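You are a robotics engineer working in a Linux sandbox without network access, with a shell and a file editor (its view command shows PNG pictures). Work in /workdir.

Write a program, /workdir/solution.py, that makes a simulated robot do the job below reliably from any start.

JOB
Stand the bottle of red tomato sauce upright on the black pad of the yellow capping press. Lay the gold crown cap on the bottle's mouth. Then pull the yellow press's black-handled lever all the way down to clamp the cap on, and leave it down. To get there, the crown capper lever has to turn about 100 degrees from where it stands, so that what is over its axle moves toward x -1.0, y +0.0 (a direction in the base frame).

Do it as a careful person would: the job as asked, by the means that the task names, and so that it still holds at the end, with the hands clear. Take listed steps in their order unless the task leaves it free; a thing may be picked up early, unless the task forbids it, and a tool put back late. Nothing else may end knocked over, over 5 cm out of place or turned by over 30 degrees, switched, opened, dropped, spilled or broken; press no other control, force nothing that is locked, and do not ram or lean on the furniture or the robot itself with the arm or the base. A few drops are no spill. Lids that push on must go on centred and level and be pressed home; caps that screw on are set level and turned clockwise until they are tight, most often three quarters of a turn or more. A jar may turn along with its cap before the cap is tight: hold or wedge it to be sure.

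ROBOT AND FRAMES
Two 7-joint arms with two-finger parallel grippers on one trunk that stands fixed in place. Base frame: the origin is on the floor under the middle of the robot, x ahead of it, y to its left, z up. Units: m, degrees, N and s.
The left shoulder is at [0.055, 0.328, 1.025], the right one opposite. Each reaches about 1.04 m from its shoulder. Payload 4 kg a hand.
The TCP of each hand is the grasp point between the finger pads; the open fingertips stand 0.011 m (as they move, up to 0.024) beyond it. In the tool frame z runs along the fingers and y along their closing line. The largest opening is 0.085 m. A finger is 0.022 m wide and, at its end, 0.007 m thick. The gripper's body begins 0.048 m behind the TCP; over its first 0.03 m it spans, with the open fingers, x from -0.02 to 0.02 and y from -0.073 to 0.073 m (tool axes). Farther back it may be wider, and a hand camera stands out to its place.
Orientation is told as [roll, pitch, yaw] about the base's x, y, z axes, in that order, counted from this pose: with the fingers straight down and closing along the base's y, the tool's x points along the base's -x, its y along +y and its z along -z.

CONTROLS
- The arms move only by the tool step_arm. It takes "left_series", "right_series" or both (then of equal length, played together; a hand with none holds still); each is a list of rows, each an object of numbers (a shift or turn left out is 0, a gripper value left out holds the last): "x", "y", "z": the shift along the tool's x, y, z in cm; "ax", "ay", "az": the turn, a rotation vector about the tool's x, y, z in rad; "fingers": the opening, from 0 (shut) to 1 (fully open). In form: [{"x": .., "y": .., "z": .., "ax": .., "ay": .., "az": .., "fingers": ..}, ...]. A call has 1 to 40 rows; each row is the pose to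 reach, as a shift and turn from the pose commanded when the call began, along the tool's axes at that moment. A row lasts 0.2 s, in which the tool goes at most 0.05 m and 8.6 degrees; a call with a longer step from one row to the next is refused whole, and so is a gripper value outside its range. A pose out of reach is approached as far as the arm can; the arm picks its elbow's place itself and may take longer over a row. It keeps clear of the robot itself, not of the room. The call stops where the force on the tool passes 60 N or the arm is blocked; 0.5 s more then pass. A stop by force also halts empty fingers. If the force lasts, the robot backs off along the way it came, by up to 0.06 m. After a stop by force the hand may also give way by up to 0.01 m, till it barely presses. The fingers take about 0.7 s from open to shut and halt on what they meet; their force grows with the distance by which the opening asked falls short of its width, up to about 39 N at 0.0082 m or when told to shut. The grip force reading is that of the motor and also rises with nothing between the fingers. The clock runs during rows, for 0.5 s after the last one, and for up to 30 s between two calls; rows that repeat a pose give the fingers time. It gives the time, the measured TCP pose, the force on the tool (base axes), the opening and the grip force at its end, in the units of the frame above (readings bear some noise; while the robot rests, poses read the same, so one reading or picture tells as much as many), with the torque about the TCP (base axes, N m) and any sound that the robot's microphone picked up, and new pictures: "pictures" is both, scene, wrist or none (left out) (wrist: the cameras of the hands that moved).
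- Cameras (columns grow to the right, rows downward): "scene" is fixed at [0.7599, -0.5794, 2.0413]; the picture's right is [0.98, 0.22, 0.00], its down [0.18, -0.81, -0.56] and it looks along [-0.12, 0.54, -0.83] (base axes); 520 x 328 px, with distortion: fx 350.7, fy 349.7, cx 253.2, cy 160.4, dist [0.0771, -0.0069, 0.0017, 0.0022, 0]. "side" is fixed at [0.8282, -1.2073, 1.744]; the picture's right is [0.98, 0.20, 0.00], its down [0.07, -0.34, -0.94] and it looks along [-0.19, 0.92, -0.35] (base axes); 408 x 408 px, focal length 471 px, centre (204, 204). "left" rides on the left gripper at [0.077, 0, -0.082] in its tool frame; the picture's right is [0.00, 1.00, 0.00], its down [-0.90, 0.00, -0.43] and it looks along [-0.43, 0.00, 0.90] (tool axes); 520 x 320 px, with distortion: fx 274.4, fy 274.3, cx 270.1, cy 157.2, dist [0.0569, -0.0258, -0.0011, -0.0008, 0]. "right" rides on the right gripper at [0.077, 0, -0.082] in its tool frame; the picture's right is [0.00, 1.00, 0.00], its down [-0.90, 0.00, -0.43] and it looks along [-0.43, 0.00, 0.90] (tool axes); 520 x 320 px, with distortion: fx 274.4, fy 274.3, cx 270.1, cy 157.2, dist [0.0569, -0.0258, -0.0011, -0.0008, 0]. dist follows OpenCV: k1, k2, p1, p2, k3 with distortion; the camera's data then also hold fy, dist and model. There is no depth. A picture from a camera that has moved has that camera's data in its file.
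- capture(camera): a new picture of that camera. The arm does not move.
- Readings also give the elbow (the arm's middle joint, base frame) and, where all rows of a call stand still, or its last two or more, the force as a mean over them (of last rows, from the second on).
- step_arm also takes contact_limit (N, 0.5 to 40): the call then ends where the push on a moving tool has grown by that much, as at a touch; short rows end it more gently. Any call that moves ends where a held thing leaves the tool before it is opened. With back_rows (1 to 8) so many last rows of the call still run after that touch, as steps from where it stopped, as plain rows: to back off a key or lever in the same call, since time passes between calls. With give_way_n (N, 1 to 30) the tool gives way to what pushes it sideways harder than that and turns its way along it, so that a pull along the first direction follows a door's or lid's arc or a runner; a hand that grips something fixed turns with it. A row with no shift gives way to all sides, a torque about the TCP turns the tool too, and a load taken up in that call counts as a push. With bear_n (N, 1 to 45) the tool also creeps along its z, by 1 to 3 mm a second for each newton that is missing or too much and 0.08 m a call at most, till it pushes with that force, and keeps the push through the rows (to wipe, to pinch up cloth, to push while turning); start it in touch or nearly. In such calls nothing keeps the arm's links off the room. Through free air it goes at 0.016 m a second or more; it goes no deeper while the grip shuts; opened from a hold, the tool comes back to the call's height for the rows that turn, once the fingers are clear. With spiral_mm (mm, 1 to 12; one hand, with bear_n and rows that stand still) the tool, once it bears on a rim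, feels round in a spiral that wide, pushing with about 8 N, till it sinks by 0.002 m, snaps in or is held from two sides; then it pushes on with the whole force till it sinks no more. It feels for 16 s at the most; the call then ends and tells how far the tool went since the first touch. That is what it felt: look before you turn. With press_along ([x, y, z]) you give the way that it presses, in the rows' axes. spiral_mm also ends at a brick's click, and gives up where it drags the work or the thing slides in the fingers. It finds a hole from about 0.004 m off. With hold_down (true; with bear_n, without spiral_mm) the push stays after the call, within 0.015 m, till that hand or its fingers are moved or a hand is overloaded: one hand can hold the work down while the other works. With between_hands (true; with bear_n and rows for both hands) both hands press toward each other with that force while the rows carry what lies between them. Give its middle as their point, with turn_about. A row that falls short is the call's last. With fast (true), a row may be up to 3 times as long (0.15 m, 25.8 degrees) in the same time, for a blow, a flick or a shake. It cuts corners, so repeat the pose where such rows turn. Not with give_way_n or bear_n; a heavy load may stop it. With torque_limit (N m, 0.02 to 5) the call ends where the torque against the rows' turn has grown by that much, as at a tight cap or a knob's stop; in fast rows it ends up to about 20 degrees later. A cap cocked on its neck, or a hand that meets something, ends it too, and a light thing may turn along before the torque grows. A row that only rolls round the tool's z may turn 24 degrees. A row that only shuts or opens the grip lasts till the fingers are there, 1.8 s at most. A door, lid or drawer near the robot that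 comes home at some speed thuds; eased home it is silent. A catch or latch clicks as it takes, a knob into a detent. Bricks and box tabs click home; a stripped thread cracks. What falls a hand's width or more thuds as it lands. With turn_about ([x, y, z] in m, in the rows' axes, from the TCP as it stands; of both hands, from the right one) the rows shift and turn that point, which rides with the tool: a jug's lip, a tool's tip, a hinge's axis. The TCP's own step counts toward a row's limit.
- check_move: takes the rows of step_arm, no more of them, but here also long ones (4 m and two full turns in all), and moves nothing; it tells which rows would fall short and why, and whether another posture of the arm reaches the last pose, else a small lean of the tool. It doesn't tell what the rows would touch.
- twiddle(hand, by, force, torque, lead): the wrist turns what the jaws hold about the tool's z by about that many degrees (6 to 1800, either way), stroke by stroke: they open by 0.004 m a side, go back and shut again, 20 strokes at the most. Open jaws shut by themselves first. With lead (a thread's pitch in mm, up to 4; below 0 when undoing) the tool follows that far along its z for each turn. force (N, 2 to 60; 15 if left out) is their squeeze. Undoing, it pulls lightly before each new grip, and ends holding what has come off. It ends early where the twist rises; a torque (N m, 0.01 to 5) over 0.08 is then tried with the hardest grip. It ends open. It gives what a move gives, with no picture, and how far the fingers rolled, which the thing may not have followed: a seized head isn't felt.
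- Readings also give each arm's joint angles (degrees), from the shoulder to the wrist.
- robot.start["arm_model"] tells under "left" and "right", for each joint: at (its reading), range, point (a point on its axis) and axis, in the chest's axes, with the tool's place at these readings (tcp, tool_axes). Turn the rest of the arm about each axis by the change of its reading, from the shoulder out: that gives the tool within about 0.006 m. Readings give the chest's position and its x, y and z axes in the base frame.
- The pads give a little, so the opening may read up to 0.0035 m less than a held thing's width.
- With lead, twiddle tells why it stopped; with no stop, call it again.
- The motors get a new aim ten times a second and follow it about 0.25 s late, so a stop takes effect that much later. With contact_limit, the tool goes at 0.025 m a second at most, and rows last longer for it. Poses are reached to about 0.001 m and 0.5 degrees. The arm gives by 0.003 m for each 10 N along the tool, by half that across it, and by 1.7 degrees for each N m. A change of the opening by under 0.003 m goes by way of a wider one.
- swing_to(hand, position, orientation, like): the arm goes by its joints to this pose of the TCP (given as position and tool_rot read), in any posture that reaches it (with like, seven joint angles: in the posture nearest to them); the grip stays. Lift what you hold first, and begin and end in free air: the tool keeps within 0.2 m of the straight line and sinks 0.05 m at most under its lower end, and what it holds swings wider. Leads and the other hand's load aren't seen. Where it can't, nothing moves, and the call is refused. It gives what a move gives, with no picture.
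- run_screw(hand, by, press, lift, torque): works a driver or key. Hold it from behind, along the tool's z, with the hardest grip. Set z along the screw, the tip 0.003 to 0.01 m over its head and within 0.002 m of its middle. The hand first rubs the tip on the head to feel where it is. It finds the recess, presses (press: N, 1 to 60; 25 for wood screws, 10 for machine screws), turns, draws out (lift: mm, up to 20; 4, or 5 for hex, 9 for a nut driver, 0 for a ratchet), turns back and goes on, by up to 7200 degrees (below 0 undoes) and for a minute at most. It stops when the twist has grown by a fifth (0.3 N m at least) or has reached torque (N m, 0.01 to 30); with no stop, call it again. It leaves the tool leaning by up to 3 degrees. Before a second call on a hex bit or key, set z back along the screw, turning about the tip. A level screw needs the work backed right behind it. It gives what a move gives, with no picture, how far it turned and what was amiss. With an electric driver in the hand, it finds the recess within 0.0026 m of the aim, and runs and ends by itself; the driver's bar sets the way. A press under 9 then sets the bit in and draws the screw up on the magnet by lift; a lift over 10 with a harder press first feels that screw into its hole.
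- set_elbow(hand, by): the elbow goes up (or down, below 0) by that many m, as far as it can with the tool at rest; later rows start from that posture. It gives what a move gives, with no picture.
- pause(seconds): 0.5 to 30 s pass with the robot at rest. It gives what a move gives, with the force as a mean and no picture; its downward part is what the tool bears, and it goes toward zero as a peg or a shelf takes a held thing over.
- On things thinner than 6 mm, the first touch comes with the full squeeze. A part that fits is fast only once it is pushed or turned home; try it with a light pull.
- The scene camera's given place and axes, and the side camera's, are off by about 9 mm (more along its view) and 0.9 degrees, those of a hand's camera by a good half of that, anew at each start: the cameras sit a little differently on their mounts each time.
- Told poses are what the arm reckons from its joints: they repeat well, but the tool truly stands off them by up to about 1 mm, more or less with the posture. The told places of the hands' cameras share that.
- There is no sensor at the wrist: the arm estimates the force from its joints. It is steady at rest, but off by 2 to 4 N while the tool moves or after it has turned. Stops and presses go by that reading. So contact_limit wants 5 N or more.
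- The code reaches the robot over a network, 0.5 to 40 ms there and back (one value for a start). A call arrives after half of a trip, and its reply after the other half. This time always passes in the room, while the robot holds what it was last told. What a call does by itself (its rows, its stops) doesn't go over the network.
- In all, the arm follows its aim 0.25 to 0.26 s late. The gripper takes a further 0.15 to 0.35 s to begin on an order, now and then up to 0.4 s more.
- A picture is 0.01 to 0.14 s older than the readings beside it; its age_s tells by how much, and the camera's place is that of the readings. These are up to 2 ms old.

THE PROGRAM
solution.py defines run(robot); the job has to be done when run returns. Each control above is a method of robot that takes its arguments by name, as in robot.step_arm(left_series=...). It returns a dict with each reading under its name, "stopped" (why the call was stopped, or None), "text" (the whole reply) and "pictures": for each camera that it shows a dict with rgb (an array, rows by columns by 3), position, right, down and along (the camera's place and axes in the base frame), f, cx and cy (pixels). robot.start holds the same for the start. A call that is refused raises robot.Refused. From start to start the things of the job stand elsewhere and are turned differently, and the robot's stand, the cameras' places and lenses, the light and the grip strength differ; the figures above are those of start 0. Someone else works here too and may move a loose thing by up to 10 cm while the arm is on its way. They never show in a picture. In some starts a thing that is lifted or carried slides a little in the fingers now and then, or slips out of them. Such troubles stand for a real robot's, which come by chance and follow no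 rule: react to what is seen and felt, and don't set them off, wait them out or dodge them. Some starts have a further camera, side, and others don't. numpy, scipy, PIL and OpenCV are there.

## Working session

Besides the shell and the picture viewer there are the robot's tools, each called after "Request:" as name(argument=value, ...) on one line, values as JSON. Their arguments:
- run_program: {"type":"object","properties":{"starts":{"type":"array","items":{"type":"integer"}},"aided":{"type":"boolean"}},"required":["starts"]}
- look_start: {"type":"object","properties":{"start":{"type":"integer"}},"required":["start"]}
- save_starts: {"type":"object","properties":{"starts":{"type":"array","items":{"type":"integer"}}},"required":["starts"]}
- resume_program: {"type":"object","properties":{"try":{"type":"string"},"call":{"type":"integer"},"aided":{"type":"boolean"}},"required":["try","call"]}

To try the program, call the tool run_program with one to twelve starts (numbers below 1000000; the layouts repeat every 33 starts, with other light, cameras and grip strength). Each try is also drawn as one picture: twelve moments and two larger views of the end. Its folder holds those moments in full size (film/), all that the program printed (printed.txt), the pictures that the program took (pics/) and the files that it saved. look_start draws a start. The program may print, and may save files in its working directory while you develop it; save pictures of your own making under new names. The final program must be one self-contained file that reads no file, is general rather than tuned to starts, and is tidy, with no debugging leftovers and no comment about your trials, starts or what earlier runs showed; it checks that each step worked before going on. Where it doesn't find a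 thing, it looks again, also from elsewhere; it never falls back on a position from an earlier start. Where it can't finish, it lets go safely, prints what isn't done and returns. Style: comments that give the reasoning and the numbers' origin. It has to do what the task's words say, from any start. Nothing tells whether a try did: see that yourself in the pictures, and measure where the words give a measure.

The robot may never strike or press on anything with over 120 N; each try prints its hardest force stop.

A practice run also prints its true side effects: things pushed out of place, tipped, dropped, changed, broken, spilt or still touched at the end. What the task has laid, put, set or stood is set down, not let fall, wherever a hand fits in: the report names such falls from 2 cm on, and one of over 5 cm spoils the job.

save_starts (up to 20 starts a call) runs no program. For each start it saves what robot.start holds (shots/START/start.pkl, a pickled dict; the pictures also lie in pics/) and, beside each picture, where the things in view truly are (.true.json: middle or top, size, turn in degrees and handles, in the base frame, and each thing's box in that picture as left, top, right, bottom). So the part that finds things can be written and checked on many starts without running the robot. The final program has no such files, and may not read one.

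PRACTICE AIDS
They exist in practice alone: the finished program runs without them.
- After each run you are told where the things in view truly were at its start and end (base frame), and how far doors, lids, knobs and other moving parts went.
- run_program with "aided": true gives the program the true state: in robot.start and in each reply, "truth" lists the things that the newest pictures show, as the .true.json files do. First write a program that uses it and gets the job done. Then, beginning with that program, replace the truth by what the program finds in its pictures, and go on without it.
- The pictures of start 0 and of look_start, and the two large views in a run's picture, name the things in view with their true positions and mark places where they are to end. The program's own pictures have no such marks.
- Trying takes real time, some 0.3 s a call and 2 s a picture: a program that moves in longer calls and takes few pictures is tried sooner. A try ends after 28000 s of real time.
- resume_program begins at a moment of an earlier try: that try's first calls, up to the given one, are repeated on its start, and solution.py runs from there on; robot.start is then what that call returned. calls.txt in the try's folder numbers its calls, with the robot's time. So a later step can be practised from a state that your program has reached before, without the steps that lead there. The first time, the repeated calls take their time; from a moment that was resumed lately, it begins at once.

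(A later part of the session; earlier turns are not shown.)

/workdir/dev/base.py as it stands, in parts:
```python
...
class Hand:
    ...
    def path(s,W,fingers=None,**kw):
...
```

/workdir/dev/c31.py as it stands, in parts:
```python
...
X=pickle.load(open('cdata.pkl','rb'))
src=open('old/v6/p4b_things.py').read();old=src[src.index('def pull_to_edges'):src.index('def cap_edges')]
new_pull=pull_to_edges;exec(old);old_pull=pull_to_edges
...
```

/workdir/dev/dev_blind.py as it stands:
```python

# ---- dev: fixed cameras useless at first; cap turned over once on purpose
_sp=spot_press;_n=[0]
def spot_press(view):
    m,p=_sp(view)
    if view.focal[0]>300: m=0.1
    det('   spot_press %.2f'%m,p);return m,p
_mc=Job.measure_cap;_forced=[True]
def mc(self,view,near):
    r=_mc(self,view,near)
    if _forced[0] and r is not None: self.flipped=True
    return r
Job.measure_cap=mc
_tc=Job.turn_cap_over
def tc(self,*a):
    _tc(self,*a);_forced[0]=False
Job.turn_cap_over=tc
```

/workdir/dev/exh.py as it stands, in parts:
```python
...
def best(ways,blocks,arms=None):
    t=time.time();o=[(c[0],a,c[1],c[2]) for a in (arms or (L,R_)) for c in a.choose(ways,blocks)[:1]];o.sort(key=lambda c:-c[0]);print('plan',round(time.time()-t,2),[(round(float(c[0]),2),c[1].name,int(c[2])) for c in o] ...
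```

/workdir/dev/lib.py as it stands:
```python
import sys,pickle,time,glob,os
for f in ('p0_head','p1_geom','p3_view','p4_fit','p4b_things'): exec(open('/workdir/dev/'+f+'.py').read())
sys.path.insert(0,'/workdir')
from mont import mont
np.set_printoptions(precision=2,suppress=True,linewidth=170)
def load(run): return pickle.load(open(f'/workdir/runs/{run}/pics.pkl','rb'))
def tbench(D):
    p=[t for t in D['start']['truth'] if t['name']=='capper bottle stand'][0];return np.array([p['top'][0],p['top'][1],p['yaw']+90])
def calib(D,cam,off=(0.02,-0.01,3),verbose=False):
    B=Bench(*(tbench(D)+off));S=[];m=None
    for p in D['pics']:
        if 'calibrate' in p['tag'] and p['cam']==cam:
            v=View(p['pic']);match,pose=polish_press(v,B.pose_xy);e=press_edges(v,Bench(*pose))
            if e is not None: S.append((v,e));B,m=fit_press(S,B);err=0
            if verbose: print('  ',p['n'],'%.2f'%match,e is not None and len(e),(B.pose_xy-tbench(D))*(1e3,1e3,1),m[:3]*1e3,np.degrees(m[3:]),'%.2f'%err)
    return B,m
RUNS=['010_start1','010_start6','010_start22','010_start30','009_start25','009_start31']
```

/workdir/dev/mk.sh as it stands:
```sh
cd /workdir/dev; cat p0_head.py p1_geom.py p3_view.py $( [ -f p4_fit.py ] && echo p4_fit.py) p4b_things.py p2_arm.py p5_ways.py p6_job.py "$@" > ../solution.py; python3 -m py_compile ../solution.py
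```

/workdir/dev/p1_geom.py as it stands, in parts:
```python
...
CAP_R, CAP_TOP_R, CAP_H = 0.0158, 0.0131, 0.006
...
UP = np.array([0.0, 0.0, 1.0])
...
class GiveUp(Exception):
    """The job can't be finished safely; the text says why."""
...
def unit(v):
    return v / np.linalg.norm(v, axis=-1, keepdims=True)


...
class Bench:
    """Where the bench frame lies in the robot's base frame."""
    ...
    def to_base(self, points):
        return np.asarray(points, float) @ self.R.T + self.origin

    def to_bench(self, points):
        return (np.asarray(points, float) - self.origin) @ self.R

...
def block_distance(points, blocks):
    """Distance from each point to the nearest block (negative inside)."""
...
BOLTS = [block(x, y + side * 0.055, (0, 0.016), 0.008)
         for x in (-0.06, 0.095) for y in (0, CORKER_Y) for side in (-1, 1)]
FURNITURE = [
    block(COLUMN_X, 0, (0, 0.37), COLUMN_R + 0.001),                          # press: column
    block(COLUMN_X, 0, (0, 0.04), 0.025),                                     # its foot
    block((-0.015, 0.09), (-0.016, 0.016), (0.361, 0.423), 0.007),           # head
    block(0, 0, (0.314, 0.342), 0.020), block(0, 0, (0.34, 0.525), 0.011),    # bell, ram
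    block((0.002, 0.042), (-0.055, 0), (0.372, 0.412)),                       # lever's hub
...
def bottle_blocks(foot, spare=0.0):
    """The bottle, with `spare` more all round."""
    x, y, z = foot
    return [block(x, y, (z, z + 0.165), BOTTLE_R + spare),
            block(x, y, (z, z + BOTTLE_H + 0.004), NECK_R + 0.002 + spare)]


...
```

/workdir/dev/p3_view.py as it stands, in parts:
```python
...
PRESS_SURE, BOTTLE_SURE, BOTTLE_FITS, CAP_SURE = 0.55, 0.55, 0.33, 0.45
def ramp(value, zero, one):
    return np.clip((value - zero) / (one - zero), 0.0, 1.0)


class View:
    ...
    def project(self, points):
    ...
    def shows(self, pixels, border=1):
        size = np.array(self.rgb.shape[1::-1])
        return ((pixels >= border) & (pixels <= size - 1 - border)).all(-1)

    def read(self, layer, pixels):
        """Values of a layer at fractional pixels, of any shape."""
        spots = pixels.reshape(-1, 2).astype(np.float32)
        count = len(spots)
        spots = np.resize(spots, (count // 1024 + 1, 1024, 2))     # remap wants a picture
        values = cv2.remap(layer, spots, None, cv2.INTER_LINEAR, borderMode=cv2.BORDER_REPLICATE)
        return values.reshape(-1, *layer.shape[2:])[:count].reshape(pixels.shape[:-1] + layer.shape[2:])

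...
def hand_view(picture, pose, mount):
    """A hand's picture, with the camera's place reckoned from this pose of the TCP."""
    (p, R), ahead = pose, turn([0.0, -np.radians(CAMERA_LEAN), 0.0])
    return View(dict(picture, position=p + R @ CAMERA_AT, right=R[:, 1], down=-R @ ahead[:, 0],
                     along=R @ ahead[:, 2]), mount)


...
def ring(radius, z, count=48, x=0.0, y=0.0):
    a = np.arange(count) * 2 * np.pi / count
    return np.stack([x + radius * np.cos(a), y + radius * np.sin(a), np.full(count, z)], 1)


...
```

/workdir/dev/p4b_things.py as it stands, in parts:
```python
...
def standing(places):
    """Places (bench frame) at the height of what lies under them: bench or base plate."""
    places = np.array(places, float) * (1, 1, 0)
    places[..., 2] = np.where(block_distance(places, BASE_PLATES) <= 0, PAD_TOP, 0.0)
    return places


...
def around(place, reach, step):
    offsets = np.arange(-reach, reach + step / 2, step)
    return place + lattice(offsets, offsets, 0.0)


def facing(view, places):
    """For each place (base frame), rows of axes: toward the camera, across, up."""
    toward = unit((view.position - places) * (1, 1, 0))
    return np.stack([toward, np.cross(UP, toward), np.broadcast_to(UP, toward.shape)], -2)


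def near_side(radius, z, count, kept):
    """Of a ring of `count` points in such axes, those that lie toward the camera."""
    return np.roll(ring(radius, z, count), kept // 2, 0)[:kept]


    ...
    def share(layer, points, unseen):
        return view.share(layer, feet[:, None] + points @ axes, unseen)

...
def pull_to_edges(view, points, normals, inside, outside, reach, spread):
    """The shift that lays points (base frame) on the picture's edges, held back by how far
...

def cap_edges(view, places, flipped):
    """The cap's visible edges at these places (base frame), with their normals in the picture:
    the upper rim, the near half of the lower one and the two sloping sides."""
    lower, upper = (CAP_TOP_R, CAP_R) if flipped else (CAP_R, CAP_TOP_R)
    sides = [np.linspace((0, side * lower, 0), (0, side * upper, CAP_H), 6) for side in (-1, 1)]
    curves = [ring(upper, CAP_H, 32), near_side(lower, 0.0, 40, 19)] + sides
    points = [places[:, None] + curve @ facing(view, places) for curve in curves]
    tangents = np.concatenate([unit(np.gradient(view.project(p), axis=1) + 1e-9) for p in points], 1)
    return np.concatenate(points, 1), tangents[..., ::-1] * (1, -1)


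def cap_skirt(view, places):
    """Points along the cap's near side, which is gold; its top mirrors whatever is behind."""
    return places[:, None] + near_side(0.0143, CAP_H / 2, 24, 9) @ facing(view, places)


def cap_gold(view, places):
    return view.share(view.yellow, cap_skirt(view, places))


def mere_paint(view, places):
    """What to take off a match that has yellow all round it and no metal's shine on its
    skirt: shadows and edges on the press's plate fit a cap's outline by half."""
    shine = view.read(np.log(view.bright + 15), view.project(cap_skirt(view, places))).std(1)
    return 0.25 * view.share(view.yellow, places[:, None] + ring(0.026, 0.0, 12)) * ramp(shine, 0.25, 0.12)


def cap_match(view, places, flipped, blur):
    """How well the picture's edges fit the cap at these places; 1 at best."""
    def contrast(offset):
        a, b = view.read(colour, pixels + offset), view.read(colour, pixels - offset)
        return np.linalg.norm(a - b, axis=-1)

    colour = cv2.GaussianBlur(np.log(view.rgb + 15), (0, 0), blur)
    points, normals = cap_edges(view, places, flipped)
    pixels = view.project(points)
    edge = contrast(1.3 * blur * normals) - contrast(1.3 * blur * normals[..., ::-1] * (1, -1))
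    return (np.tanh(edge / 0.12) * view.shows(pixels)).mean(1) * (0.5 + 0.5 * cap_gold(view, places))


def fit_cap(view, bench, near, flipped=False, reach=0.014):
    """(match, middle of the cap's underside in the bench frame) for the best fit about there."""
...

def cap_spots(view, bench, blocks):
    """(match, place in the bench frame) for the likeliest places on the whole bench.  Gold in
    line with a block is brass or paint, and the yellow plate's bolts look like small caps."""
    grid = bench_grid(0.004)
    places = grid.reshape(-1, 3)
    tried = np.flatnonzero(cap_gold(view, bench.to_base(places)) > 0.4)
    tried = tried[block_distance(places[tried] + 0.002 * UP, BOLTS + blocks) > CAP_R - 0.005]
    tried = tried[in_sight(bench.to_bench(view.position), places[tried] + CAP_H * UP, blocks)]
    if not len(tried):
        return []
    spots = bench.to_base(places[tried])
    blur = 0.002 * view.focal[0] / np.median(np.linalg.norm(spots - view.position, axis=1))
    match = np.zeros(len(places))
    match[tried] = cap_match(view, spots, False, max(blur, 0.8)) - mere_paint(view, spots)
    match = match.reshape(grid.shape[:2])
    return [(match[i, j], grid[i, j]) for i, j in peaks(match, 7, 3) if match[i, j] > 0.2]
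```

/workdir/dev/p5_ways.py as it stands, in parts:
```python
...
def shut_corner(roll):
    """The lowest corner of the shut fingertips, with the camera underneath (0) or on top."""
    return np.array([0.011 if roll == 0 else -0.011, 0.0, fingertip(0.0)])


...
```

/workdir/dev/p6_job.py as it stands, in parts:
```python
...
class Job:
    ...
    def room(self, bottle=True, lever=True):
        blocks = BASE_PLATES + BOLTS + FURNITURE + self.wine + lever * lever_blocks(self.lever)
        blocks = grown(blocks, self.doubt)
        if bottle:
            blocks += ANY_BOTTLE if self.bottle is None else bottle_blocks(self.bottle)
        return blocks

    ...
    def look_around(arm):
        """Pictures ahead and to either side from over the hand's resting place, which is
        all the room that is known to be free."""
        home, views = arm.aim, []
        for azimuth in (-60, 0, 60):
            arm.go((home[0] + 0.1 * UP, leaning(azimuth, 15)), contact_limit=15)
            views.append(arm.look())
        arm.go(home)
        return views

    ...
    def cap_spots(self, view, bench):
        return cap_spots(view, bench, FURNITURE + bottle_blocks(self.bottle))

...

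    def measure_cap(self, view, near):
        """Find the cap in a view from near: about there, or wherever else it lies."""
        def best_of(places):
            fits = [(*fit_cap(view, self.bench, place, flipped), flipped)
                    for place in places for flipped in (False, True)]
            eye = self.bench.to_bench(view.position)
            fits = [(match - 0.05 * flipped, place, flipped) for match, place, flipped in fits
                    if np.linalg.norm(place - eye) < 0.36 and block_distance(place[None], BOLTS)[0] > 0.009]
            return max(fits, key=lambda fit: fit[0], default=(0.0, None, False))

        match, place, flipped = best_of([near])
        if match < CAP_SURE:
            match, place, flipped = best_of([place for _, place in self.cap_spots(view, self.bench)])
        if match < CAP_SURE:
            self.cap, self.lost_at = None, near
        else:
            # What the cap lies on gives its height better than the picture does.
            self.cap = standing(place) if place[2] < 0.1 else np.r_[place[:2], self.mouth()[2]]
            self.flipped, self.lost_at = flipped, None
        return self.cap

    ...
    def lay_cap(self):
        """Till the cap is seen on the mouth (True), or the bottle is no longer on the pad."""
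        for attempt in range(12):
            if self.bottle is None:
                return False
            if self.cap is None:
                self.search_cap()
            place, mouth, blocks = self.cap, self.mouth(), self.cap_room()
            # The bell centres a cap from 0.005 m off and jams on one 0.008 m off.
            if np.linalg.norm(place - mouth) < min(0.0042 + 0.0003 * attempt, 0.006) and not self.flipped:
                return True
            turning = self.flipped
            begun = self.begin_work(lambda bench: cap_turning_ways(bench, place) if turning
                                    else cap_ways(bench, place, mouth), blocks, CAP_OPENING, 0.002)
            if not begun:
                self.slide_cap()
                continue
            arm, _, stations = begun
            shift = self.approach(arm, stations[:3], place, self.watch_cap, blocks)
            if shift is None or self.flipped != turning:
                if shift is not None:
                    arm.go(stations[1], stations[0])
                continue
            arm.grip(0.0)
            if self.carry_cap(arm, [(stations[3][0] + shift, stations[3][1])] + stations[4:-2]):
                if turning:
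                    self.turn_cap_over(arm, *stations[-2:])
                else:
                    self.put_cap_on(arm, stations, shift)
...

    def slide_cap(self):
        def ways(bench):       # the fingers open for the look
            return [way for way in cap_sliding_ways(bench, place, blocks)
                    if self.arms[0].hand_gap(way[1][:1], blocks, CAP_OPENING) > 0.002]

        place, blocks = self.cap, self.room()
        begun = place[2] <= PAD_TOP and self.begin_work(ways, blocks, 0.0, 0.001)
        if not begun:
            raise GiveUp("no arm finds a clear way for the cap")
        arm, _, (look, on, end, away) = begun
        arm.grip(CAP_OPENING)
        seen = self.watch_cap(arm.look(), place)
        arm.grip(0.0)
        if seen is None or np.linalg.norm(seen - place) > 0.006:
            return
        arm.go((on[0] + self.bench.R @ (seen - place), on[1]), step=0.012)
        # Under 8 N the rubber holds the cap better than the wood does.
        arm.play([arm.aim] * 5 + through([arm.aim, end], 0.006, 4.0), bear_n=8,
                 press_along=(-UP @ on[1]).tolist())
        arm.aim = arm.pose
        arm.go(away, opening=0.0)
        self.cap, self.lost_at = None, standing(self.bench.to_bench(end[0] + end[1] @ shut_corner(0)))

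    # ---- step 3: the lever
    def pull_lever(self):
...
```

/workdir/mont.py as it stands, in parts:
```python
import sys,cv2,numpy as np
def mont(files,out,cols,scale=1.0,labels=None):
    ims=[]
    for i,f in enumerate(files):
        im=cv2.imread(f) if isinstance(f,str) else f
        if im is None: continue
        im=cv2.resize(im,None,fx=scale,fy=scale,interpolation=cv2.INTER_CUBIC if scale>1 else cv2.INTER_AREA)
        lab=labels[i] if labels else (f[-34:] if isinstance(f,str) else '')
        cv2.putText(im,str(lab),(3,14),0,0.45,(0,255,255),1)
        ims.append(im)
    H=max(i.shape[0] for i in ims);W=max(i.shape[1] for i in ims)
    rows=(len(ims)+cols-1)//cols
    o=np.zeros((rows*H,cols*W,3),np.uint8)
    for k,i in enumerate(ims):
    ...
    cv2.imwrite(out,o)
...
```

```bash
cd /workdir; python3 rs.py 024 | cut -c1-600; for s in 0 2 16; do echo == $s; grep -n "spot_press\|measure_cap\|begin_work\|carry_cap\|turn_cap\|slide_cap\|approach\|finger" runs/024_start$s/detail.txt | cut -c1-170 | head -60; done
```

```text
024_0 calr[0.1 -0.3 -0. ] n=4 wine [188. 405. 8. 105.] L calr[-0.1 -0.3 -0.1] n=8 wine [185. 405. 10. 105.] B[1 0 10]e[1.4 0.5 0. ] L call[-1.4 0.6 -0.4] n=4 wine [185. 405. 10. 105.] STOP! DROP L c? L c? L c? L c? L c? L c? L L L c? L c? L c? L c? L c? L c? L c? L L L c? | se is now the measured one [[2.7, 2.4, 2.5]] / Not done: lay the cap on its mouth; pull the lever down (the cap is not to be found on the bench). / calls 234 cpu 26
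024_2 call[0.2 0. -0.1] n=4 wine [355. 405. 10. 105.] L call[0. -0.2 -0. ] n=8 wine [355. 405. 10. 105.] B[2 -1 10]e[-1.8 1.8 0. ] L TURN L APP! | 0. -1. -7.] ['find_press', 'look_around', 'go'] / Not done: lay the cap on its mouth; pull the lever down (no arm finds a clear way for the cap). / calls 144 cpu 15
024_16 calr[-1.1 0. -360.2] n=4 wine [348. 405. 8. 105.] L calr[-1. -0. -360.1] n=8 wine [345. 402. 10. 107.] B[0 -1 10]e[1.6 1.4 0. ] L APP! APP! TURN L APP! | Not done: lay the cap on its mouth; pull the lever down (no arm finds a clear way for the cap). / calls 137 cpu 19
== 0
1:   spot_press 0.10 [ 0.7684 -0.108   1.7083]
2:   spot_press 0.10 [ 0.7869 -0.0691  2.5   ]
3:   spot_press 0.43 [   1.225    -0.8187 -173.5774]
4:   spot_press 0.77 [ 0.7915 -0.0965 -1.4583]
5:   spot_press 0.73 [ 0.7893 -0.0874  0.1852]
10:       finger_edges 42
16:#26 t=43 begin_work ('right', 80) (0.4s)
26:       finger_edges 42
28:#66 t=116 begin_work ('right', 214) (4.7s)
37:#70 t=120 approach [1.1 0.1 0. ] (0.4s)
58:#97 t=159 begin_work ('right', 184) (0.5s)
62:#98 t=159 measure_cap [-93.3 322.9   0. ]  true [-93. 322.   0.] tilt 0 err [-0.3  0.9 -0. ] (0.0s)
68:       finger_edges 48
70:#133 t=227 begin_work ('left', 119) (4.6s)
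73:#134 t=227 measure_cap [-94.7 321.5   0. ]  true [-93. 322.   0.] tilt 0 err [-1.7 -0.5 -0. ] (0.1s)
76:#136 t=229 measure_cap [-93.4 321.1   0. ]  true [-93. 322.   0.] tilt 0 err [-0.4 -0.9 -0. ] (0.1s)
77:#137 t=230 approach [-0.2 -1.8  0. ] (0.2s)
79:   STOP #143 t=247 lay_cap/carry_cap/pl stopped in row 23 (left hand): the held thing left the tool; the commanded pose is now the measured one [[2.7, 2.4, 2.5]]
80:#145 t=249 carry_cap False w=0.0445 (0.0s)
81:#148 t=257 begin_work ('left', 52) (0.6s)
92:#149 t=257 measure_cap None FLIP true [-158.  448.   12.] tilt 90 (0.3s)
93:#151 t=261 begin_work ('left', 52) (0.5s)
104:#152 t=261 measure_cap None FLIP true [-158.  448.   12.] tilt 90 (0.3s)
105:#154 t=266 begin_work ('left', 42) (0.5s)
116:#155 t=266 measure_cap None FLIP true [-158.  448.   12.] tilt 90 (0.3s)
117:#159 t=274 begin_work ('left', 57) (0.3s)
122:#160 t=274 measure_cap None FLIP true [-158.  448.   12.] tilt 90 (0.1s)
123:#166 t=286 begin_work ('left', 67) (0.3s)
132:#167 t=286 measure_cap None FLIP true [-158.  448.   12.] tilt 90 (0.3s)
133:#176 t=304 begin_work ('right', 90) (0.6s)
138:#177 t=304 measure_cap None FLIP true [-158.  448.   12.] tilt 90 (0.1s)
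139:#177 t=304 begin_work None (0.0s)
141:#177 t=304 begin_work None (0.0s)
143:#185 t=320 begin_work ('right', 84) (0.5s)
148:#186 t=320 measure_cap None FLIP true [-158.  448.   12.] tilt 90 (0.1s)
149:#191 t=331 begin_work ('left', 68) (0.5s)
160:#192 t=331 measure_cap None FLIP true [-158.  448.   12.] tilt 90 (0.3s)
161:#194 t=334 begin_work ('left', 56) (0.5s)
172:#195 t=334 measure_cap None FLIP true [-158.  448.   12.] tilt 90 (0.3s)
173:#198 t=339 begin_work ('left', 56) (0.5s)
184:#199 t=339 measure_cap None FLIP true [-158.  448.   12.] tilt 90 (0.3s)
185:#205 t=353 begin_work ('left', 37) (0.3s)
190:#206 t=353 measure_cap None FLIP true [-158.  448.   12.] tilt 90 (0.1s)
191:#215 t=374 begin_work ('left', 60) (1.0s)
202:#216 t=374 measure_cap None FLIP true [-158.  448.   12.] tilt 90 (0.3s)
203:#225 t=393 begin_work ('right', 85) (0.4s)
210:#226 t=393 measure_cap None FLIP true [-158.  448.   12.] tilt 90 (0.2s)
211:#226 t=393 begin_work None (0.0s)
213:#226 t=393 begin_work None (0.0s)
215:#229 t=399 begin_work ('right', 23) (0.3s)
220:#230 t=399 measure_cap None FLIP true [-158.  448.   12.] tilt 90 (0.1s)
== 2
1:   spot_press 0.10 [ 0.587   0.5775 -0.5208]
2:   spot_press 0.10 [0.5955 0.5543 0.8125]
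3:   spot_press 0.45 [  0.9049  -1.1815 163.5   ]
4:   spot_press 0.46 [  0.8114  -0.774  163.9821]
5:   spot_press 0.63 [ 0.5905  0.5702 -3.7778]
10:       finger_edges 44
16:#30 t=47 begin_work ('left', 38) (0.5s)
26:       finger_edges 48
28:#63 t=102 begin_work ('left', 200) (4.1s)
37:#67 t=106 approach [1.6 2.3 0. ] (0.4s)
67:#108 t=157 begin_work ('left', 84) (0.4s)
71:#109 t=157 measure_cap [-141.1  123.2    0. ]  true [-141.  123.    0.] tilt 0 err [-0.1  0.2 -0. ] (0.0s)
72:#112 t=162 begin_work ('left', 111) (1.3s)
75:#113 t=162 measure_cap [-140.7  122.9    0. ]  true [-141.  123.    0.] tilt 0 err [ 0.3 -0.1 -0. ] (0.0s)
78:#115 t=164 measure_cap [-140.   122.2    0. ]  true [-141.  123.    0.] tilt 0 err [ 1.  -0.8 -0. ] (0.1s)
79:#116 t=166 approach [ 1.1 -1.   0. ] (0.1s)
81:#122 t=181 carry_cap True w=0.0307 (0.0s)
82:#123 t=183 carry_cap True w=0.0307 (0.0s)
83:#125 t=186 turn_cap_over  (0.0s)
84:#129 t=196 begin_work ('left', 196) (0.5s)
88:#130 t=196 measure_cap [-151.4  134.8    0. ]  true [-151.  131.    0.] tilt 180 err [-0.4  3.8 -0. ] (0.0s)
89:#135 t=209 begin_work ('left', 54) (1.2s)
92:#136 t=209 measure_cap [-144.4  128.     0. ]  true [-151.  131.    0.] tilt 180 err [ 6.6 -3.  -0. ] (0.1s)
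102:#138 t=211 measure_cap [45.8 71.7  0. ]  true [-151.  131.    0.] tilt 180 err [196.8 -59.3  -0. ] (0.4s)
103:#139 t=213 approach None (0.5s)
104:#139 t=213 begin_work None (0.6s)
105:#139 t=213 begin_work None (1.6s)
== 16
1:   spot_press 0.10 [  0.6348  -0.5938 -90.2083]
2:   spot_press 0.10 [  0.6397  -0.6485 -89.8125]
3:   spot_press 0.69 [  0.6008  -0.64   -97.875 ]
4:   spot_press 0.81 [  0.5985  -0.634  -90.    ]
5:   spot_press 0.67 [  0.598   -0.6325 -92.2917]
10:       finger_edges 48
16:#26 t=42 begin_work ('right', 94) (0.4s)
24:       finger_edges 48
26:#56 t=89 begin_work ('right', 244) (3.0s)
35:#60 t=93 approach [-3.9  5.1  0. ] (0.4s)
58:#88 t=130 begin_work ('right', 100) (0.5s)
62:#89 t=130 measure_cap [-124.6  -56.5    0. ]  true [-125.  -57.    0.] tilt 0 err [ 0.4  0.5 -0. ] (0.0s)
63:#92 t=135 begin_work ('right', 103) (1.4s)
66:#93 t=135 measure_cap [-124.2  -56.6    0. ]  true [-125.  -57.    0.] tilt 0 err [ 0.8  0.4 -0. ] (0.0s)
76:#95 t=137 measure_cap [-115.1 -126.6    0. ]  true [-115. -140.    0.] tilt 0 err [-0.1 13.4 -0. ] (0.3s)
77:#96 t=139 approach None (0.4s)
78:#98 t=143 begin_work ('right', 103) (1.4s)
81:#99 t=143 measure_cap [-113.7 -139.9    0. ]  true [-115. -140.    0.] tilt 0 err [ 1.3  0.1 -0. ] (0.0s)
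82:#100 t=144 approach None (0.1s)
83:#102 t=146 begin_work ('right', 103) (1.2s)
86:#103 t=146 measure_cap [-113.5 -139.9    0. ]  true [-115. -140.    0.] tilt 0 err [ 1.5  0.1 -0. ] (0.0s)
89:#105 t=148 measure_cap [-113.8 -140.3    0. ]  true [-115. -140.    0.] tilt 0 err [ 1.2 -0.3 -0. ] (0.0s)
90:#106 t=150 approach [-0.4  0.2  0. ] (0.1s)
92:#112 t=165 carry_cap True w=0.0313 (0.0s)
93:#113 t=168 carry_cap True w=0.0313 (0.0s)
94:#115 t=170 turn_cap_over  (0.0s)
95:#117 t=174 begin_work ('right', 69) (0.5s)
99:#118 t=174 measure_cap [-138.8 -192.7    0. ] FLIP true [-139. -193.    0.] tilt 180 err [ 0.2  0.3 -0. ] (0.0s)
100:#123 t=188 begin_work ('right', 129) (1.4s)
103:#124 t=188 measure_cap [-131.6 -192.8    0. ]  true [-139. -193.    0.] tilt 180 err [ 7.4  0.2 -0. ] (0.1s)
106:#126 t=190 measure_cap [-132.  -193.5    0. ]  true [-139. -193.    0.] tilt 180 err [ 7.  -0.5 -0. ] (0.1s)
107:#127 t=191 approach [-0.8 -6.8  0. ] (0.1s)
108:#130 t=196 begin_work ('right', 85) (1.2s)
111:#131 t=196 measure_cap [-135.  -192.8    0. ]  true [-139. -193.    0.] tilt 180 err [ 4.   0.2 -0. ] (0.1s)
121:#133 t=198 measure_cap [ 49.1 -69.9   0. ]  true [-139. -193.    0.] tilt 180 err [188.1 123.1  -0. ] (0.4s)
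122:#134 t=200 approach None (0.5s)
123:#134 t=200 begin_work None (0.5s)
124:#134 t=200 begin_work None (1.9s)
```

View /workdir/runs/024_start0/film.png

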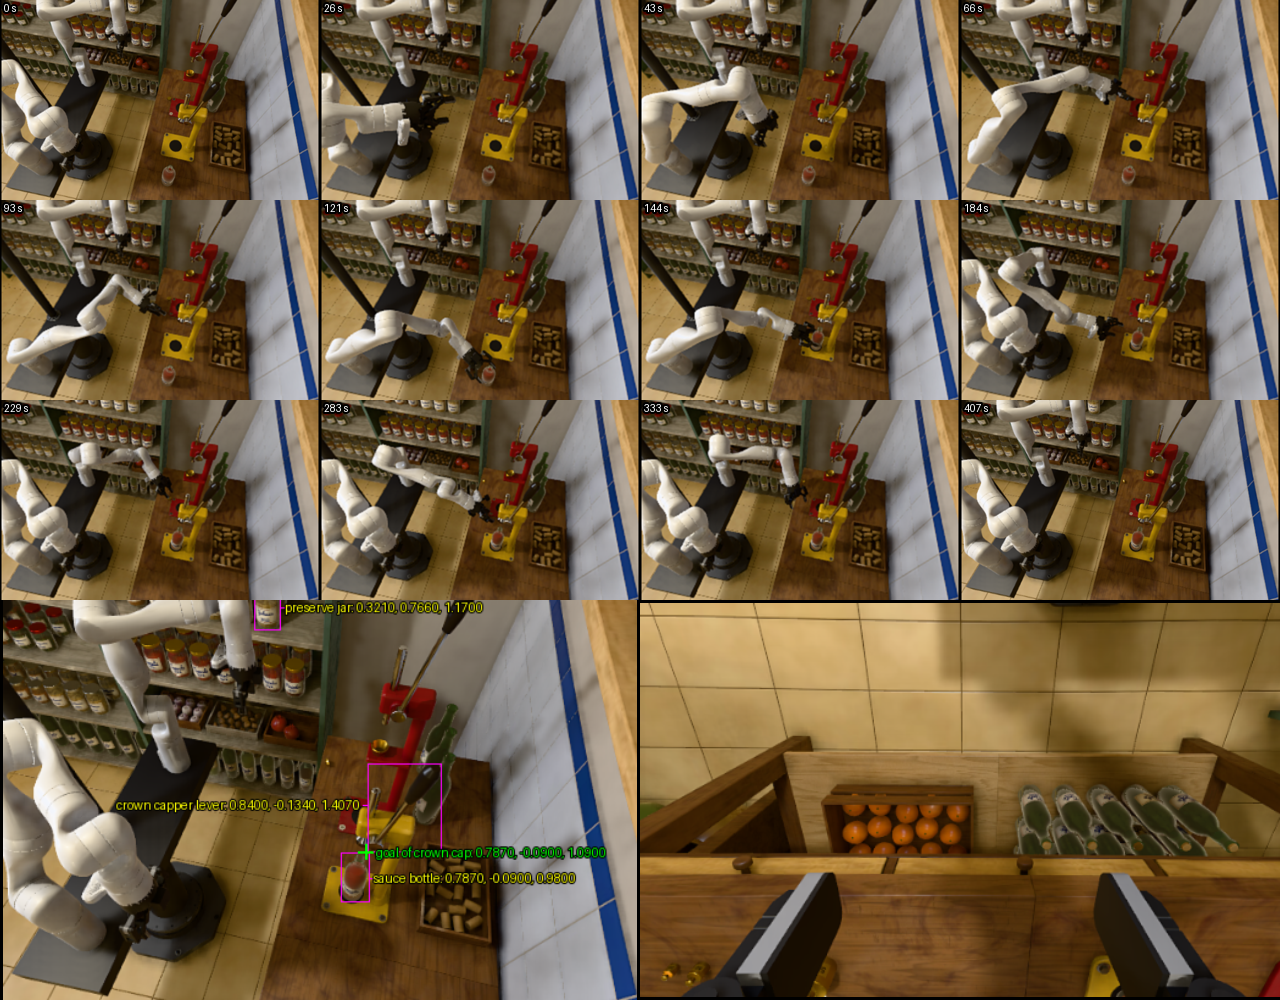

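```bash
cd /workdir/dev; cat > c32.py <<'EOF'
from lib import *
ims=[];labs=[]
for run,ns in(('024_start2',(113,115,130,136,138)),('024_start16',(103,118,124,126,131,133)),('024_start0',(134,149,152,155,192,195,199))):
    D=load(run)
    for p in D['pics']:
        if p['n'] in ns:
            t=p['truth'].get('crown cap')
            if t is None: continue
            v=hand_view(p['pic'],p['pose'],p['mount']);B=Bench(*p['bench']);c=np.array(t['centre']);u=v.project(c)
            r=int(0.03*274/np.linalg.norm(c-v.position))+2
            im=cv2.getRectSubPix(p['pic']['rgb'][...,::-1].copy(),(2*r,2*r),(float(u[0]),float(u[1])))
            near=standing(B.to_bench(c));f=[fit_cap(v,B,near,fl) for fl in(False,True)]
            ims.append(cv2.resize(im,(250,250),interpolation=cv2.INTER_CUBIC));labs.append('%d t%d %.2f %.2f'%(p['n'],t.get('tilt',0),f[0][0],f[1][0]))
mont(ims,'/workdir/v/a.png',6,1,labs)
EOF
python3 c32.py; grep -n -B10 "^#138\|^#133 t=198" ../runs/024_start2/detail.txt ../runs/024_start16/detail.txt | grep "fit_cap\|cap_spots" | cut -c1-150
```

```text
../runs/024_start2/detail.txt-93-       fit_cap 0.32 [-142.2  127.8    0.9] 
../runs/024_start2/detail.txt-94-       fit_cap 0.21 [-143.2  129.2    0.1] F
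../runs/024_start2/detail.txt-95-       cap_spots 0.53[50. 68.] 0.49[114.  48.] 0.45[-142.  128.]
../runs/024_start2/detail.txt-96-       fit_cap 0.50 [45.8 71.7  9.3] 
../runs/024_start2/detail.txt-97-       fit_cap 0.42 [44.6 72.1  7.8] F
../runs/024_start2/detail.txt-98-       fit_cap 0.47 [101.2  53.3   0.3] 
../runs/024_start2/detail.txt-99-       fit_cap 0.23 [100.3  38.5   0.6] F
../runs/024_start2/detail.txt-100-       fit_cap 0.32 [-141.7  127.7    0.7] 
../runs/024_start2/detail.txt-101-       fit_cap 0.23 [-143.3  128.6   -0.2] F
../runs/024_start16/detail.txt-112-       fit_cap 0.36 [-128.6 -191.7   -2. ] 
../runs/024_start16/detail.txt-113-       fit_cap 0.44 [-135.9 -193.7   -0.7] F
../runs/024_start16/detail.txt-114-       cap_spots 0.58[-130. -192.] 0.50[ 46. -68.] 0.48[114. -48.]
../runs/024_start16/detail.txt-115-       fit_cap 0.42 [-131.9 -194.5   -0.6] 
../runs/024_start16/detail.txt-116-       fit_cap 0.44 [-135.8 -193.7   -0.8] F
../runs/024_start16/detail.txt-117-       fit_cap 0.45 [ 49.1 -69.9   9.8] 
../runs/024_start16/detail.txt-118-       fit_cap 0.39 [ 50.7 -68.2  10.5] F
../runs/024_start16/detail.txt-119-       fit_cap 0.45 [104.4 -50.3   0.6] 
../runs/024_start16/detail.txt-120-       fit_cap 0.48 [ 99.8 -51.6   0.7] F
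```

View /workdir/v/a.png

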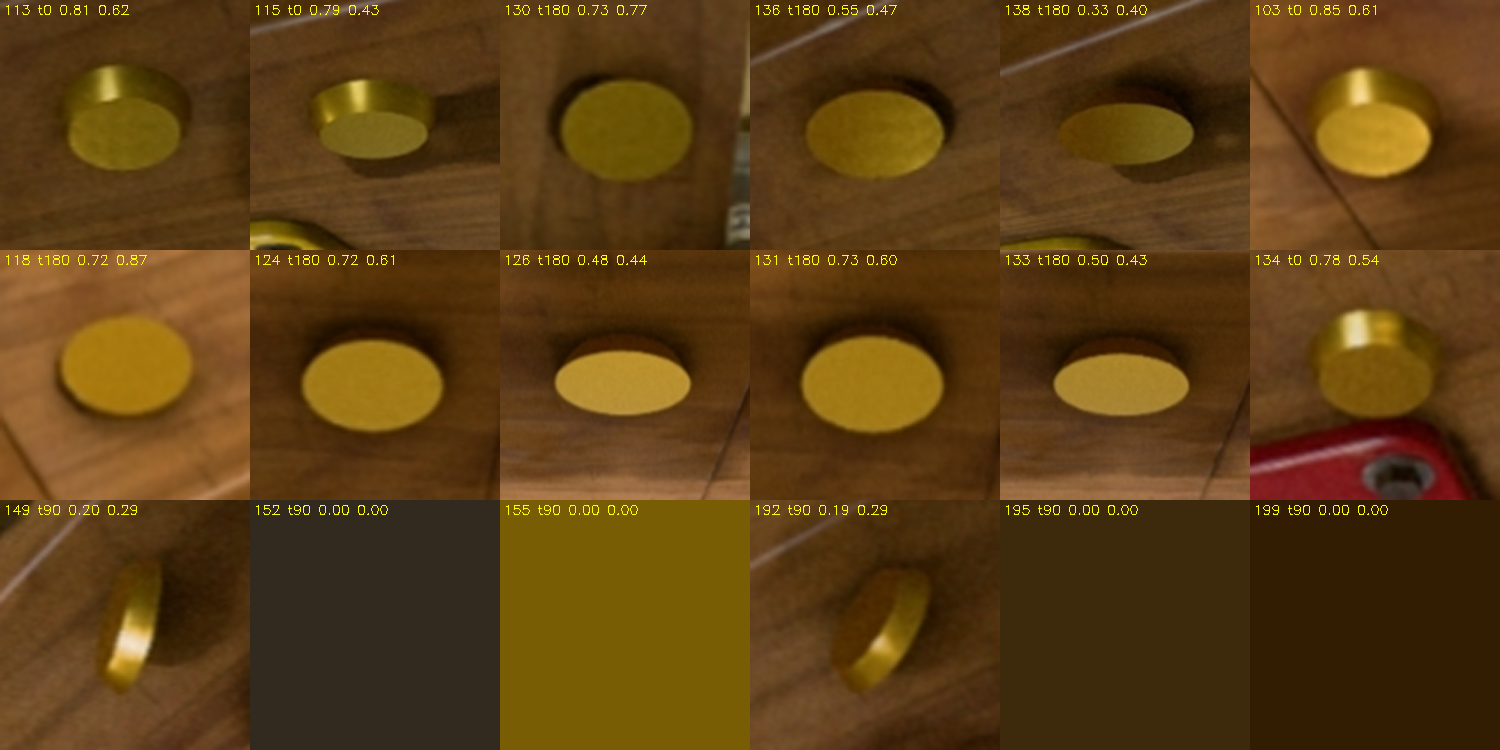

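```bash
cd /workdir/dev; cat > c33.py <<'EOF'
from lib import *
X=pickle.load(open('cdata.pkl','rb'));Y=[]
for run in('024_start2','024_start16'):
    D=load(run)
    for p in D['pics']:
        t=p['truth'].get('crown cap')
        if t and t.get('tilt',0)>170 and p['pose']: Y.append((run,p['n'],'flip',p['pic'],p['pose'],p['mount'],p['bench'],tbench(D),np.array(t['centre'])-0.003*UP,8))
ims=[];labs=[];L=[]
for run,n,kind,pic,pose,m,Bp,TB,foot,ns in X+Y:
    v=hand_view(pic,pose,m);B=Bench(*Bp);f0=B.to_bench(foot);eye=B.to_bench(v.position)
    for s,pl in cap_spots(v,B,FURNITURE+bottle_blocks(np.array([0,0,0.01]))):
        if np.linalg.norm((pl-f0)[:2])<0.025: continue
        mt,p=fit_cap(v,B,pl)
        if np.linalg.norm(p-eye)<0.36 and block_distance(p[None],BOLTS)[0]>0.009 and mt>0.38:
            c=B.to_base(p);u=v.project(c);r=int(0.04*274/np.linalg.norm(c-v.position))+2
            L.append((mt,run,n,(p*1e3).round(),np.linalg.norm(p-eye).round(2),cv2.resize(cv2.getRectSubPix(pic['rgb'][...,::-1].copy(),(2*r,2*r),(float(u[0]),float(u[1]))),(200,200),interpolation=cv2.INTER_CUBIC)))
L.sort(key=lambda l:-l[0]);print(len(L),len(X+Y))
for l in L[:21]: print('%.2f'%l[0],l[1:5])
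mont([l[5] for l in L[:21]],'/workdir/v/a.png',7,1,['%.2f'%l[0] for l in L[:21]])
EOF
time python3 c33.py
```

```text
11 215
0.53 ('019_start10', 174, array([49., 74., 10.]), np.float64(0.22))
0.52 ('016_start9', 128, array([119.,  50.,  -3.]), np.float64(0.34))
0.50 ('024_start2', 138, array([46., 72.,  9.]), np.float64(0.32))
0.46 ('016_start9', 128, array([44., 71., 10.]), np.float64(0.26))
0.45 ('024_start16', 133, array([ 49., -70.,  10.]), np.float64(0.33))
0.44 ('015_start6', 190, array([52., 57., 10.]), np.float64(0.29))
0.42 ('020_start28', 87, array([ 8., 52., 13.]), np.float64(0.22))
0.40 ('015_start6', 111, array([68., 55., 10.]), np.float64(0.35))
0.40 ('015_start6', 111, array([ 67., -56.,   9.]), np.float64(0.36))
0.39 ('015_start6', 97, array([-74., -26.,  10.]), np.float64(0.26))
0.38 ('019_start25', 102, array([130., -41.,  -0.]), np.float64(0.35))
real	0m25.439s
user	0m24.136s
sys	0m1.539s
```

View /workdir/v/a.png

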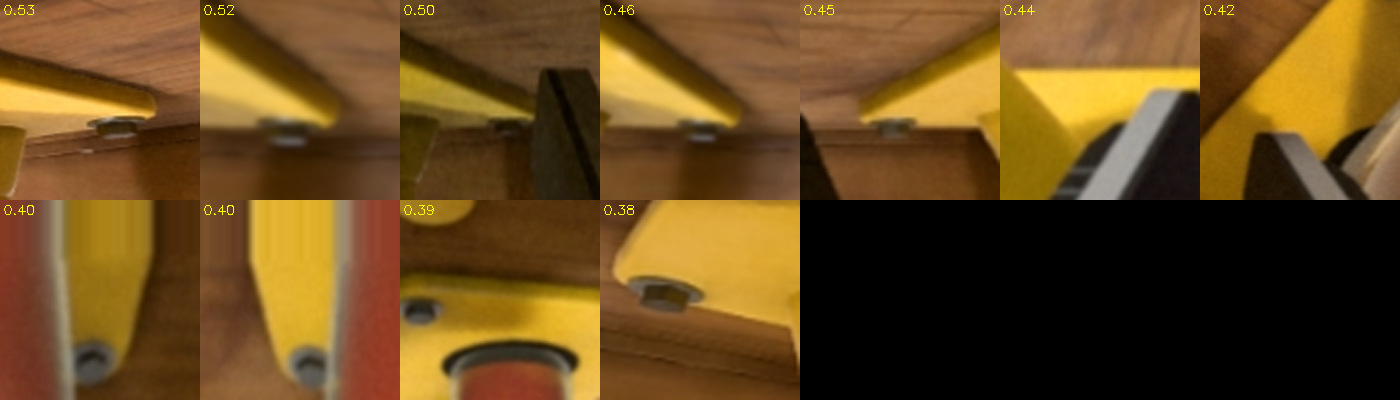

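```bash
cd /workdir/dev; python3 - <<'EOF'
s=open('p4b_things.py').read()
i=s.index('def cap_edges');j=s.index('def cap_spots')
new='''def cap_edges(view, places, flipped):
    """The cap's visible edges at these places (base frame), with their normals in the picture:
    the upper rim, the near half of the lower one and the two sloping sides.  Upside down, it
    is a mere disc, for its skirt then mirrors the bench."""
    sides = [np.linspace((0, side * CAP_R, 0), (0, side * CAP_TOP_R, CAP_H), 6) for side in (-1, 1)]
    curves = ([ring(CAP_R, CAP_H)] if flipped
              else [ring(CAP_TOP_R, CAP_H, 32), near_side(CAP_R, 0.0, 40, 19)] + sides)
    points = [places[:, None] + curve @ facing(view, places) for curve in curves]
    tangents = np.concatenate([unit(np.gradient(view.project(p), axis=1) + 1e-9) for p in points], 1)
    return np.concatenate(points, 1), tangents[..., ::-1] * (1, -1)


def cap_face(view, places, flipped):
    """Points on the part of the cap that is gold: the skirt's near side, or else the disc.
    The upright cap's top mirrors whatever is behind it."""
    face = ring(0.012, CAP_H, 16) if flipped else near_side(0.0143, CAP_H / 2, 24, 9)
    return places[:, None] + face @ facing(view, places)


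def cap_doubt(view, place, flipped):
    """What to take off a match.  Shadows and edges on the press's plate fit a cap's outline by
    half, but have yellow all round and no metal's shine.  And what shines is no plain disc."""
    face = view.read(np.log(view.bright + 15), view.project(cap_face(view, place, flipped)))
    paint = view.share(view.yellow, place[:, None] + ring(0.026, 0.0, 12))
    if flipped:
        return 0.25 * paint + 0.4 * ramp(np.abs(np.diff(face)).max(1), 0.12, 0.3)
    return 0.25 * paint * ramp(face.std(1), 0.25, 0.12)


def cap_match(view, places, flipped, blur):
    """How well the picture's edges fit the cap at these places; 1 at best."""
    def contrast(offset):
        a, b = view.read(colour, pixels + offset), view.read(colour, pixels - offset)
        return np.linalg.norm(a - b, axis=-1)

    colour = cv2.GaussianBlur(np.log(view.rgb + 15), (0, 0), blur)
    points, normals = cap_edges(view, places, flipped)
    pixels = view.project(points)
    edge = contrast(1.3 * blur * normals) - contrast(1.3 * blur * normals[..., ::-1] * (1, -1))
    gold = view.share(view.yellow, cap_face(view, places, flipped))
    return (np.tanh(edge / 0.12) * view.shows(pixels)).mean(1) * (0.5 + 0.5 * gold)


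def fit_cap(view, bench, near, flipped):
    """(match, middle of the cap's underside in the bench frame) for the best fit about there."""
    place = bench.to_base(near)
    pixel = np.linalg.norm(place - view.position) / view.focal[0]       # metres
    for reach, step, rises in ((0.014, 0.002, (0.0,)), (0.004, 0.001, np.linspace(-0.002, 0.002, 5))):
        places = np.vstack([around(place + rise * UP, reach, step) for rise in rises])
        match = cap_match(view, places, flipped, max(0.6 * step / pixel, 0.8))
        place = places[np.argmax(match - 10 * np.abs(places[:, 2] - place[2]))]
    rough, anywhere = place, np.ones_like(view.tint)
    for reach in (2, 1):
        [points], [normals] = cap_edges(view, place[None], flipped)
        shift, _ = pull_to_edges(view, points, normals, anywhere, anywhere, reach, (0.005, 0.005, 0.001))
        place = place + shift
    # Before yellow paint the edges can lead astray, which shows in an unlikely height.
    if abs(bench.to_bench(place)[2] - near[2]) > 0.0035:
        place = rough
    match = cap_match(view, place[None], flipped, 1.0) - cap_doubt(view, place[None], flipped)
    return match[0], bench.to_bench(place)


'''
s=s[:i]+new+s[j:]
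s=s.replace("np.flatnonzero(cap_gold(view, bench.to_base(places)) > 0.4)","np.flatnonzero(view.share(view.yellow, cap_face(view, bench.to_base(places), False)) > 0.4)")
s=s.replace("- mere_paint(view, spots)","- cap_doubt(view, spots, False)").replace('def cap_doubt(view, place, flipped)','def cap_doubt(view, places, flipped)').replace('cap_face(view, place, flipped)))','cap_face(view, places, flipped)))').replace('view.yellow, place[:, None] + ring(0.026','view.yellow, places[:, None] + ring(0.026')
open('p4b_things.py','w').write(s)
EOF
cat > c34.py <<'EOF'
from lib import *
X=pickle.load(open('cdata.pkl','rb'));Y=[]
for run in sorted(os.listdir('../runs')):
    if run[:3]<'024' or not os.path.exists('../runs/%s/pics.pkl'%run): continue
    D=load(run)
    for p in D['pics']:
        t=p['truth'].get('crown cap')
        if t and t.get('tilt',0)>170 and p['pose']: Y.append((run,p['n'],'flip',p['pic'],p['pose'],p['mount'],p['bench'],tbench(D),np.array(t['centre'])-0.003*UP,8))
U=[]
for run,n,kind,pic,pose,m,Bp,TB,foot,ns in X+Y:
    v=hand_view(pic,pose,m);B=Bench(*Bp);near=B.to_bench(foot)+(0.002,-0.001,0);near[2]=Bench(*TB).to_bench(foot)[2]
    if not v.shows(v.project(foot)[None],12)[0] or np.linalg.norm(foot-v.position)>0.36: continue
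    (a,pa),(b,pb)=[fit_cap(v,B,near,fl) for fl in(False,True)]
    face=v.read(np.log(v.bright+15),v.project(cap_face(v,B.to_base(pb)[None],True)))[0]
    fa=v.read(np.log(v.bright+15),v.project(cap_face(v,B.to_base(pa)[None],False)))[0]
    row=(b-a,a,b,np.abs(np.diff(face)).max(),fa.std(),run,n,kind,((B.to_base(pb)-foot)*1e3).round(1))
    if kind=='flip': print('%.2f up %.2f fl %.2f rough %.2f shine %.2f'%row[:5],*row[5:])
    else: U.append(row)
print()
for row in sorted(U,key=lambda r:-r[0])[:14]: print('%.2f up %.2f fl %.2f rough %.2f shine %.2f'%row[:5],*row[5:])
print(np.percentile([r[3] for r in U],(0,2,10,50)),np.percentile([r[4] for r in U],(0,2,10,50)))
EOF
python3 c34.py
```

```text
0.26 up 0.72 fl 0.98 rough 0.02 shine 0.01 024_start16 118 flip [-0.3  0.4  1.6]
0.27 up 0.72 fl 0.99 rough 0.02 shine 0.01 024_start16 124 flip [-0.5  1.9  2.3]
0.46 up 0.49 fl 0.95 rough 0.01 shine 0.01 024_start16 126 flip [-0.4  1.8  1.1]
0.27 up 0.73 fl 1.00 rough 0.02 shine 0.01 024_start16 131 flip [-0.5  1.8  2.1]
0.45 up 0.49 fl 0.94 rough 0.02 shine 0.01 024_start16 133 flip [-0.7  1.9  1.6]
0.26 up 0.73 fl 0.99 rough 0.04 shine 0.02 024_start2 130 flip [-0.4 -1.   1.1]
0.42 up 0.55 fl 0.97 rough 0.09 shine 0.07 024_start2 136 flip [-1.   0.6  1.5]
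0.56 up 0.33 fl 0.89 rough 0.07 shine 0.09 024_start2 138 flip [-0.9  0.7  1. ]

0.17 up 0.77 fl 0.94 rough 0.12 shine 0.07 015_start1 72 srch [-3.7 -3.9  0.9]
0.12 up 0.59 fl 0.71 rough 0.20 shine 0.15 015_start3 67 srch [-4.1 -0.1  0.1]
0.05 up 0.66 fl 0.71 rough 0.19 shine 0.10 016_start13 66 srch [1.6 3.2 0.4]
-0.07 up 0.25 fl 0.17 rough 0.11 shine 0.06 020_start27 96 cap [-6.9 -3.   0.2]
-0.07 up 0.73 fl 0.66 rough 0.25 shine 0.15 019_start16 76 srch [0.6 3.  0.1]
-0.08 up 0.76 fl 0.68 rough 0.25 shine 0.11 020_start27 90 srch [-3.1  1.4 -0.1]
-0.12 up 0.66 fl 0.54 rough 0.22 shine 0.10 015_start4 64 srch [-3.3  2.   0. ]
-0.13 up 0.46 fl 0.34 rough 0.38 shine 0.21 016_start11 72 srch [-3.4  1.9 -1.3]
-0.14 up 0.45 fl 0.32 rough 0.29 shine 0.20 020_start64 98 srch [-4.1 -0.3  0.6]
-0.15 up 0.65 fl 0.50 rough 0.40 shine 0.21 019_start24 130 srch [-4.  -3.8  0.3]
-0.15 up 0.62 fl 0.47 rough 0.57 shine 0.31 019_start23 104 srch [-3.2 -2.6  0.1]
-0.17 up 0.66 fl 0.49 rough 0.34 shine 0.19 020_start27 106 srch [-3.3  3.9  0.3]
-0.17 up 0.68 fl 0.51 rough 0.47 shine 0.23 019_start21 92 srch [-5.3 -0.6 -0.2]
-0.19 up 0.65 fl 0.47 rough 0.09 shine 0.15 015_start5 88 on [15.2 -0.8 -3. ]
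[0.09 0.11 0.21 0.45] [0.06 0.11 0.15 0.26]
```

```bash
cd /workdir/dev; python3 - <<'EOF'
s=open('p6_job.py').read()
i=s.index('    def measure_cap');j=s.index('        if match < CAP_SURE:\n            self.cap, self.lost_at = None, near')
s=s[:i]+'''    def measure_cap(self, view, near):
        """Find the cap in a view from near: about there, or wherever else it lies."""
        def best_of(places):
            fits = [(*fit_cap(view, self.bench, place, flipped), flipped)
                    for place in places for flipped in (False, True)]
            # A disc is the easier fit: from above, an upright cap can favour it by 0.17.
            fits = [(match - 0.21 * flipped, place, flipped) for match, place, flipped in fits
                    if np.linalg.norm(place - eye) < 0.36 and block_distance(place[None], BOLTS)[0] > 0.009]
            return max(fits, key=lambda fit: fit[0], default=(0.0, None, False))

        eye = self.bench.to_bench(view.position)
        match, place, flipped = best_of([near])
        if match < CAP_SURE:
            # Seen at under 20 degrees, a corner of the yellow plate passes for a cap.
            match, place, flipped = best_of([place for _, place in self.cap_spots(view, self.bench)
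                                             if unit(eye - place)[2] > np.sin(np.radians(20))])
'''+s[j:]
s=s.replace('''            if not begun:
                self.slide_cap()
                continue
''','''            if not begun:
                if not self.slide_cap():
                    self.cap, barred = None, barred + 1       # it may have been mistaken
                if barred == 3:
                    raise GiveUp("no arm finds a clear way for the cap")
                continue
''')
s=s.replace('''        """Till the cap is seen on the mouth (True), or the bottle is no longer on the pad."""
''','''        """Till the cap is seen on the mouth (True), or the bottle is no longer on the pad."""
        barred = 0
''')
s=s.replace('''    def slide_cap(self):
        def ways''','''    def slide_cap(self):
        """Slide the cap to where there is more room.  False if there is no way to do that."""
        def ways''')
s=s.replace('''        if not begun:
            raise GiveUp("no arm finds a clear way for the cap")
        arm, _, (look, on, end, away) = begun''','''        if not begun:
            return False
        arm, _, (_, on, end, away) = begun''')
s=s.replace('''        if seen is None or np.linalg.norm(seen - place) > 0.006:
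            return
''','''        if seen is None or np.linalg.norm(seen - place) > 0.006:
            return True
''')
s=s.replace('''standing(self.bench.to_bench(end[0] + end[1] @ shut_corner(0)))
''','''standing(self.bench.to_bench(end[0] + end[1] @ shut_corner(0)))
        return True
''')
s=s.replace('home[0] + 0.1 * UP','home[0] + 0.08 * UP')
open('p6_job.py','w').write(s)
EOF
sh mk.sh dev_log.py dev_run.py dev_blind.py; grep -n "cap_gold\|mere_paint" p*.py
```

```text
(no output)
```

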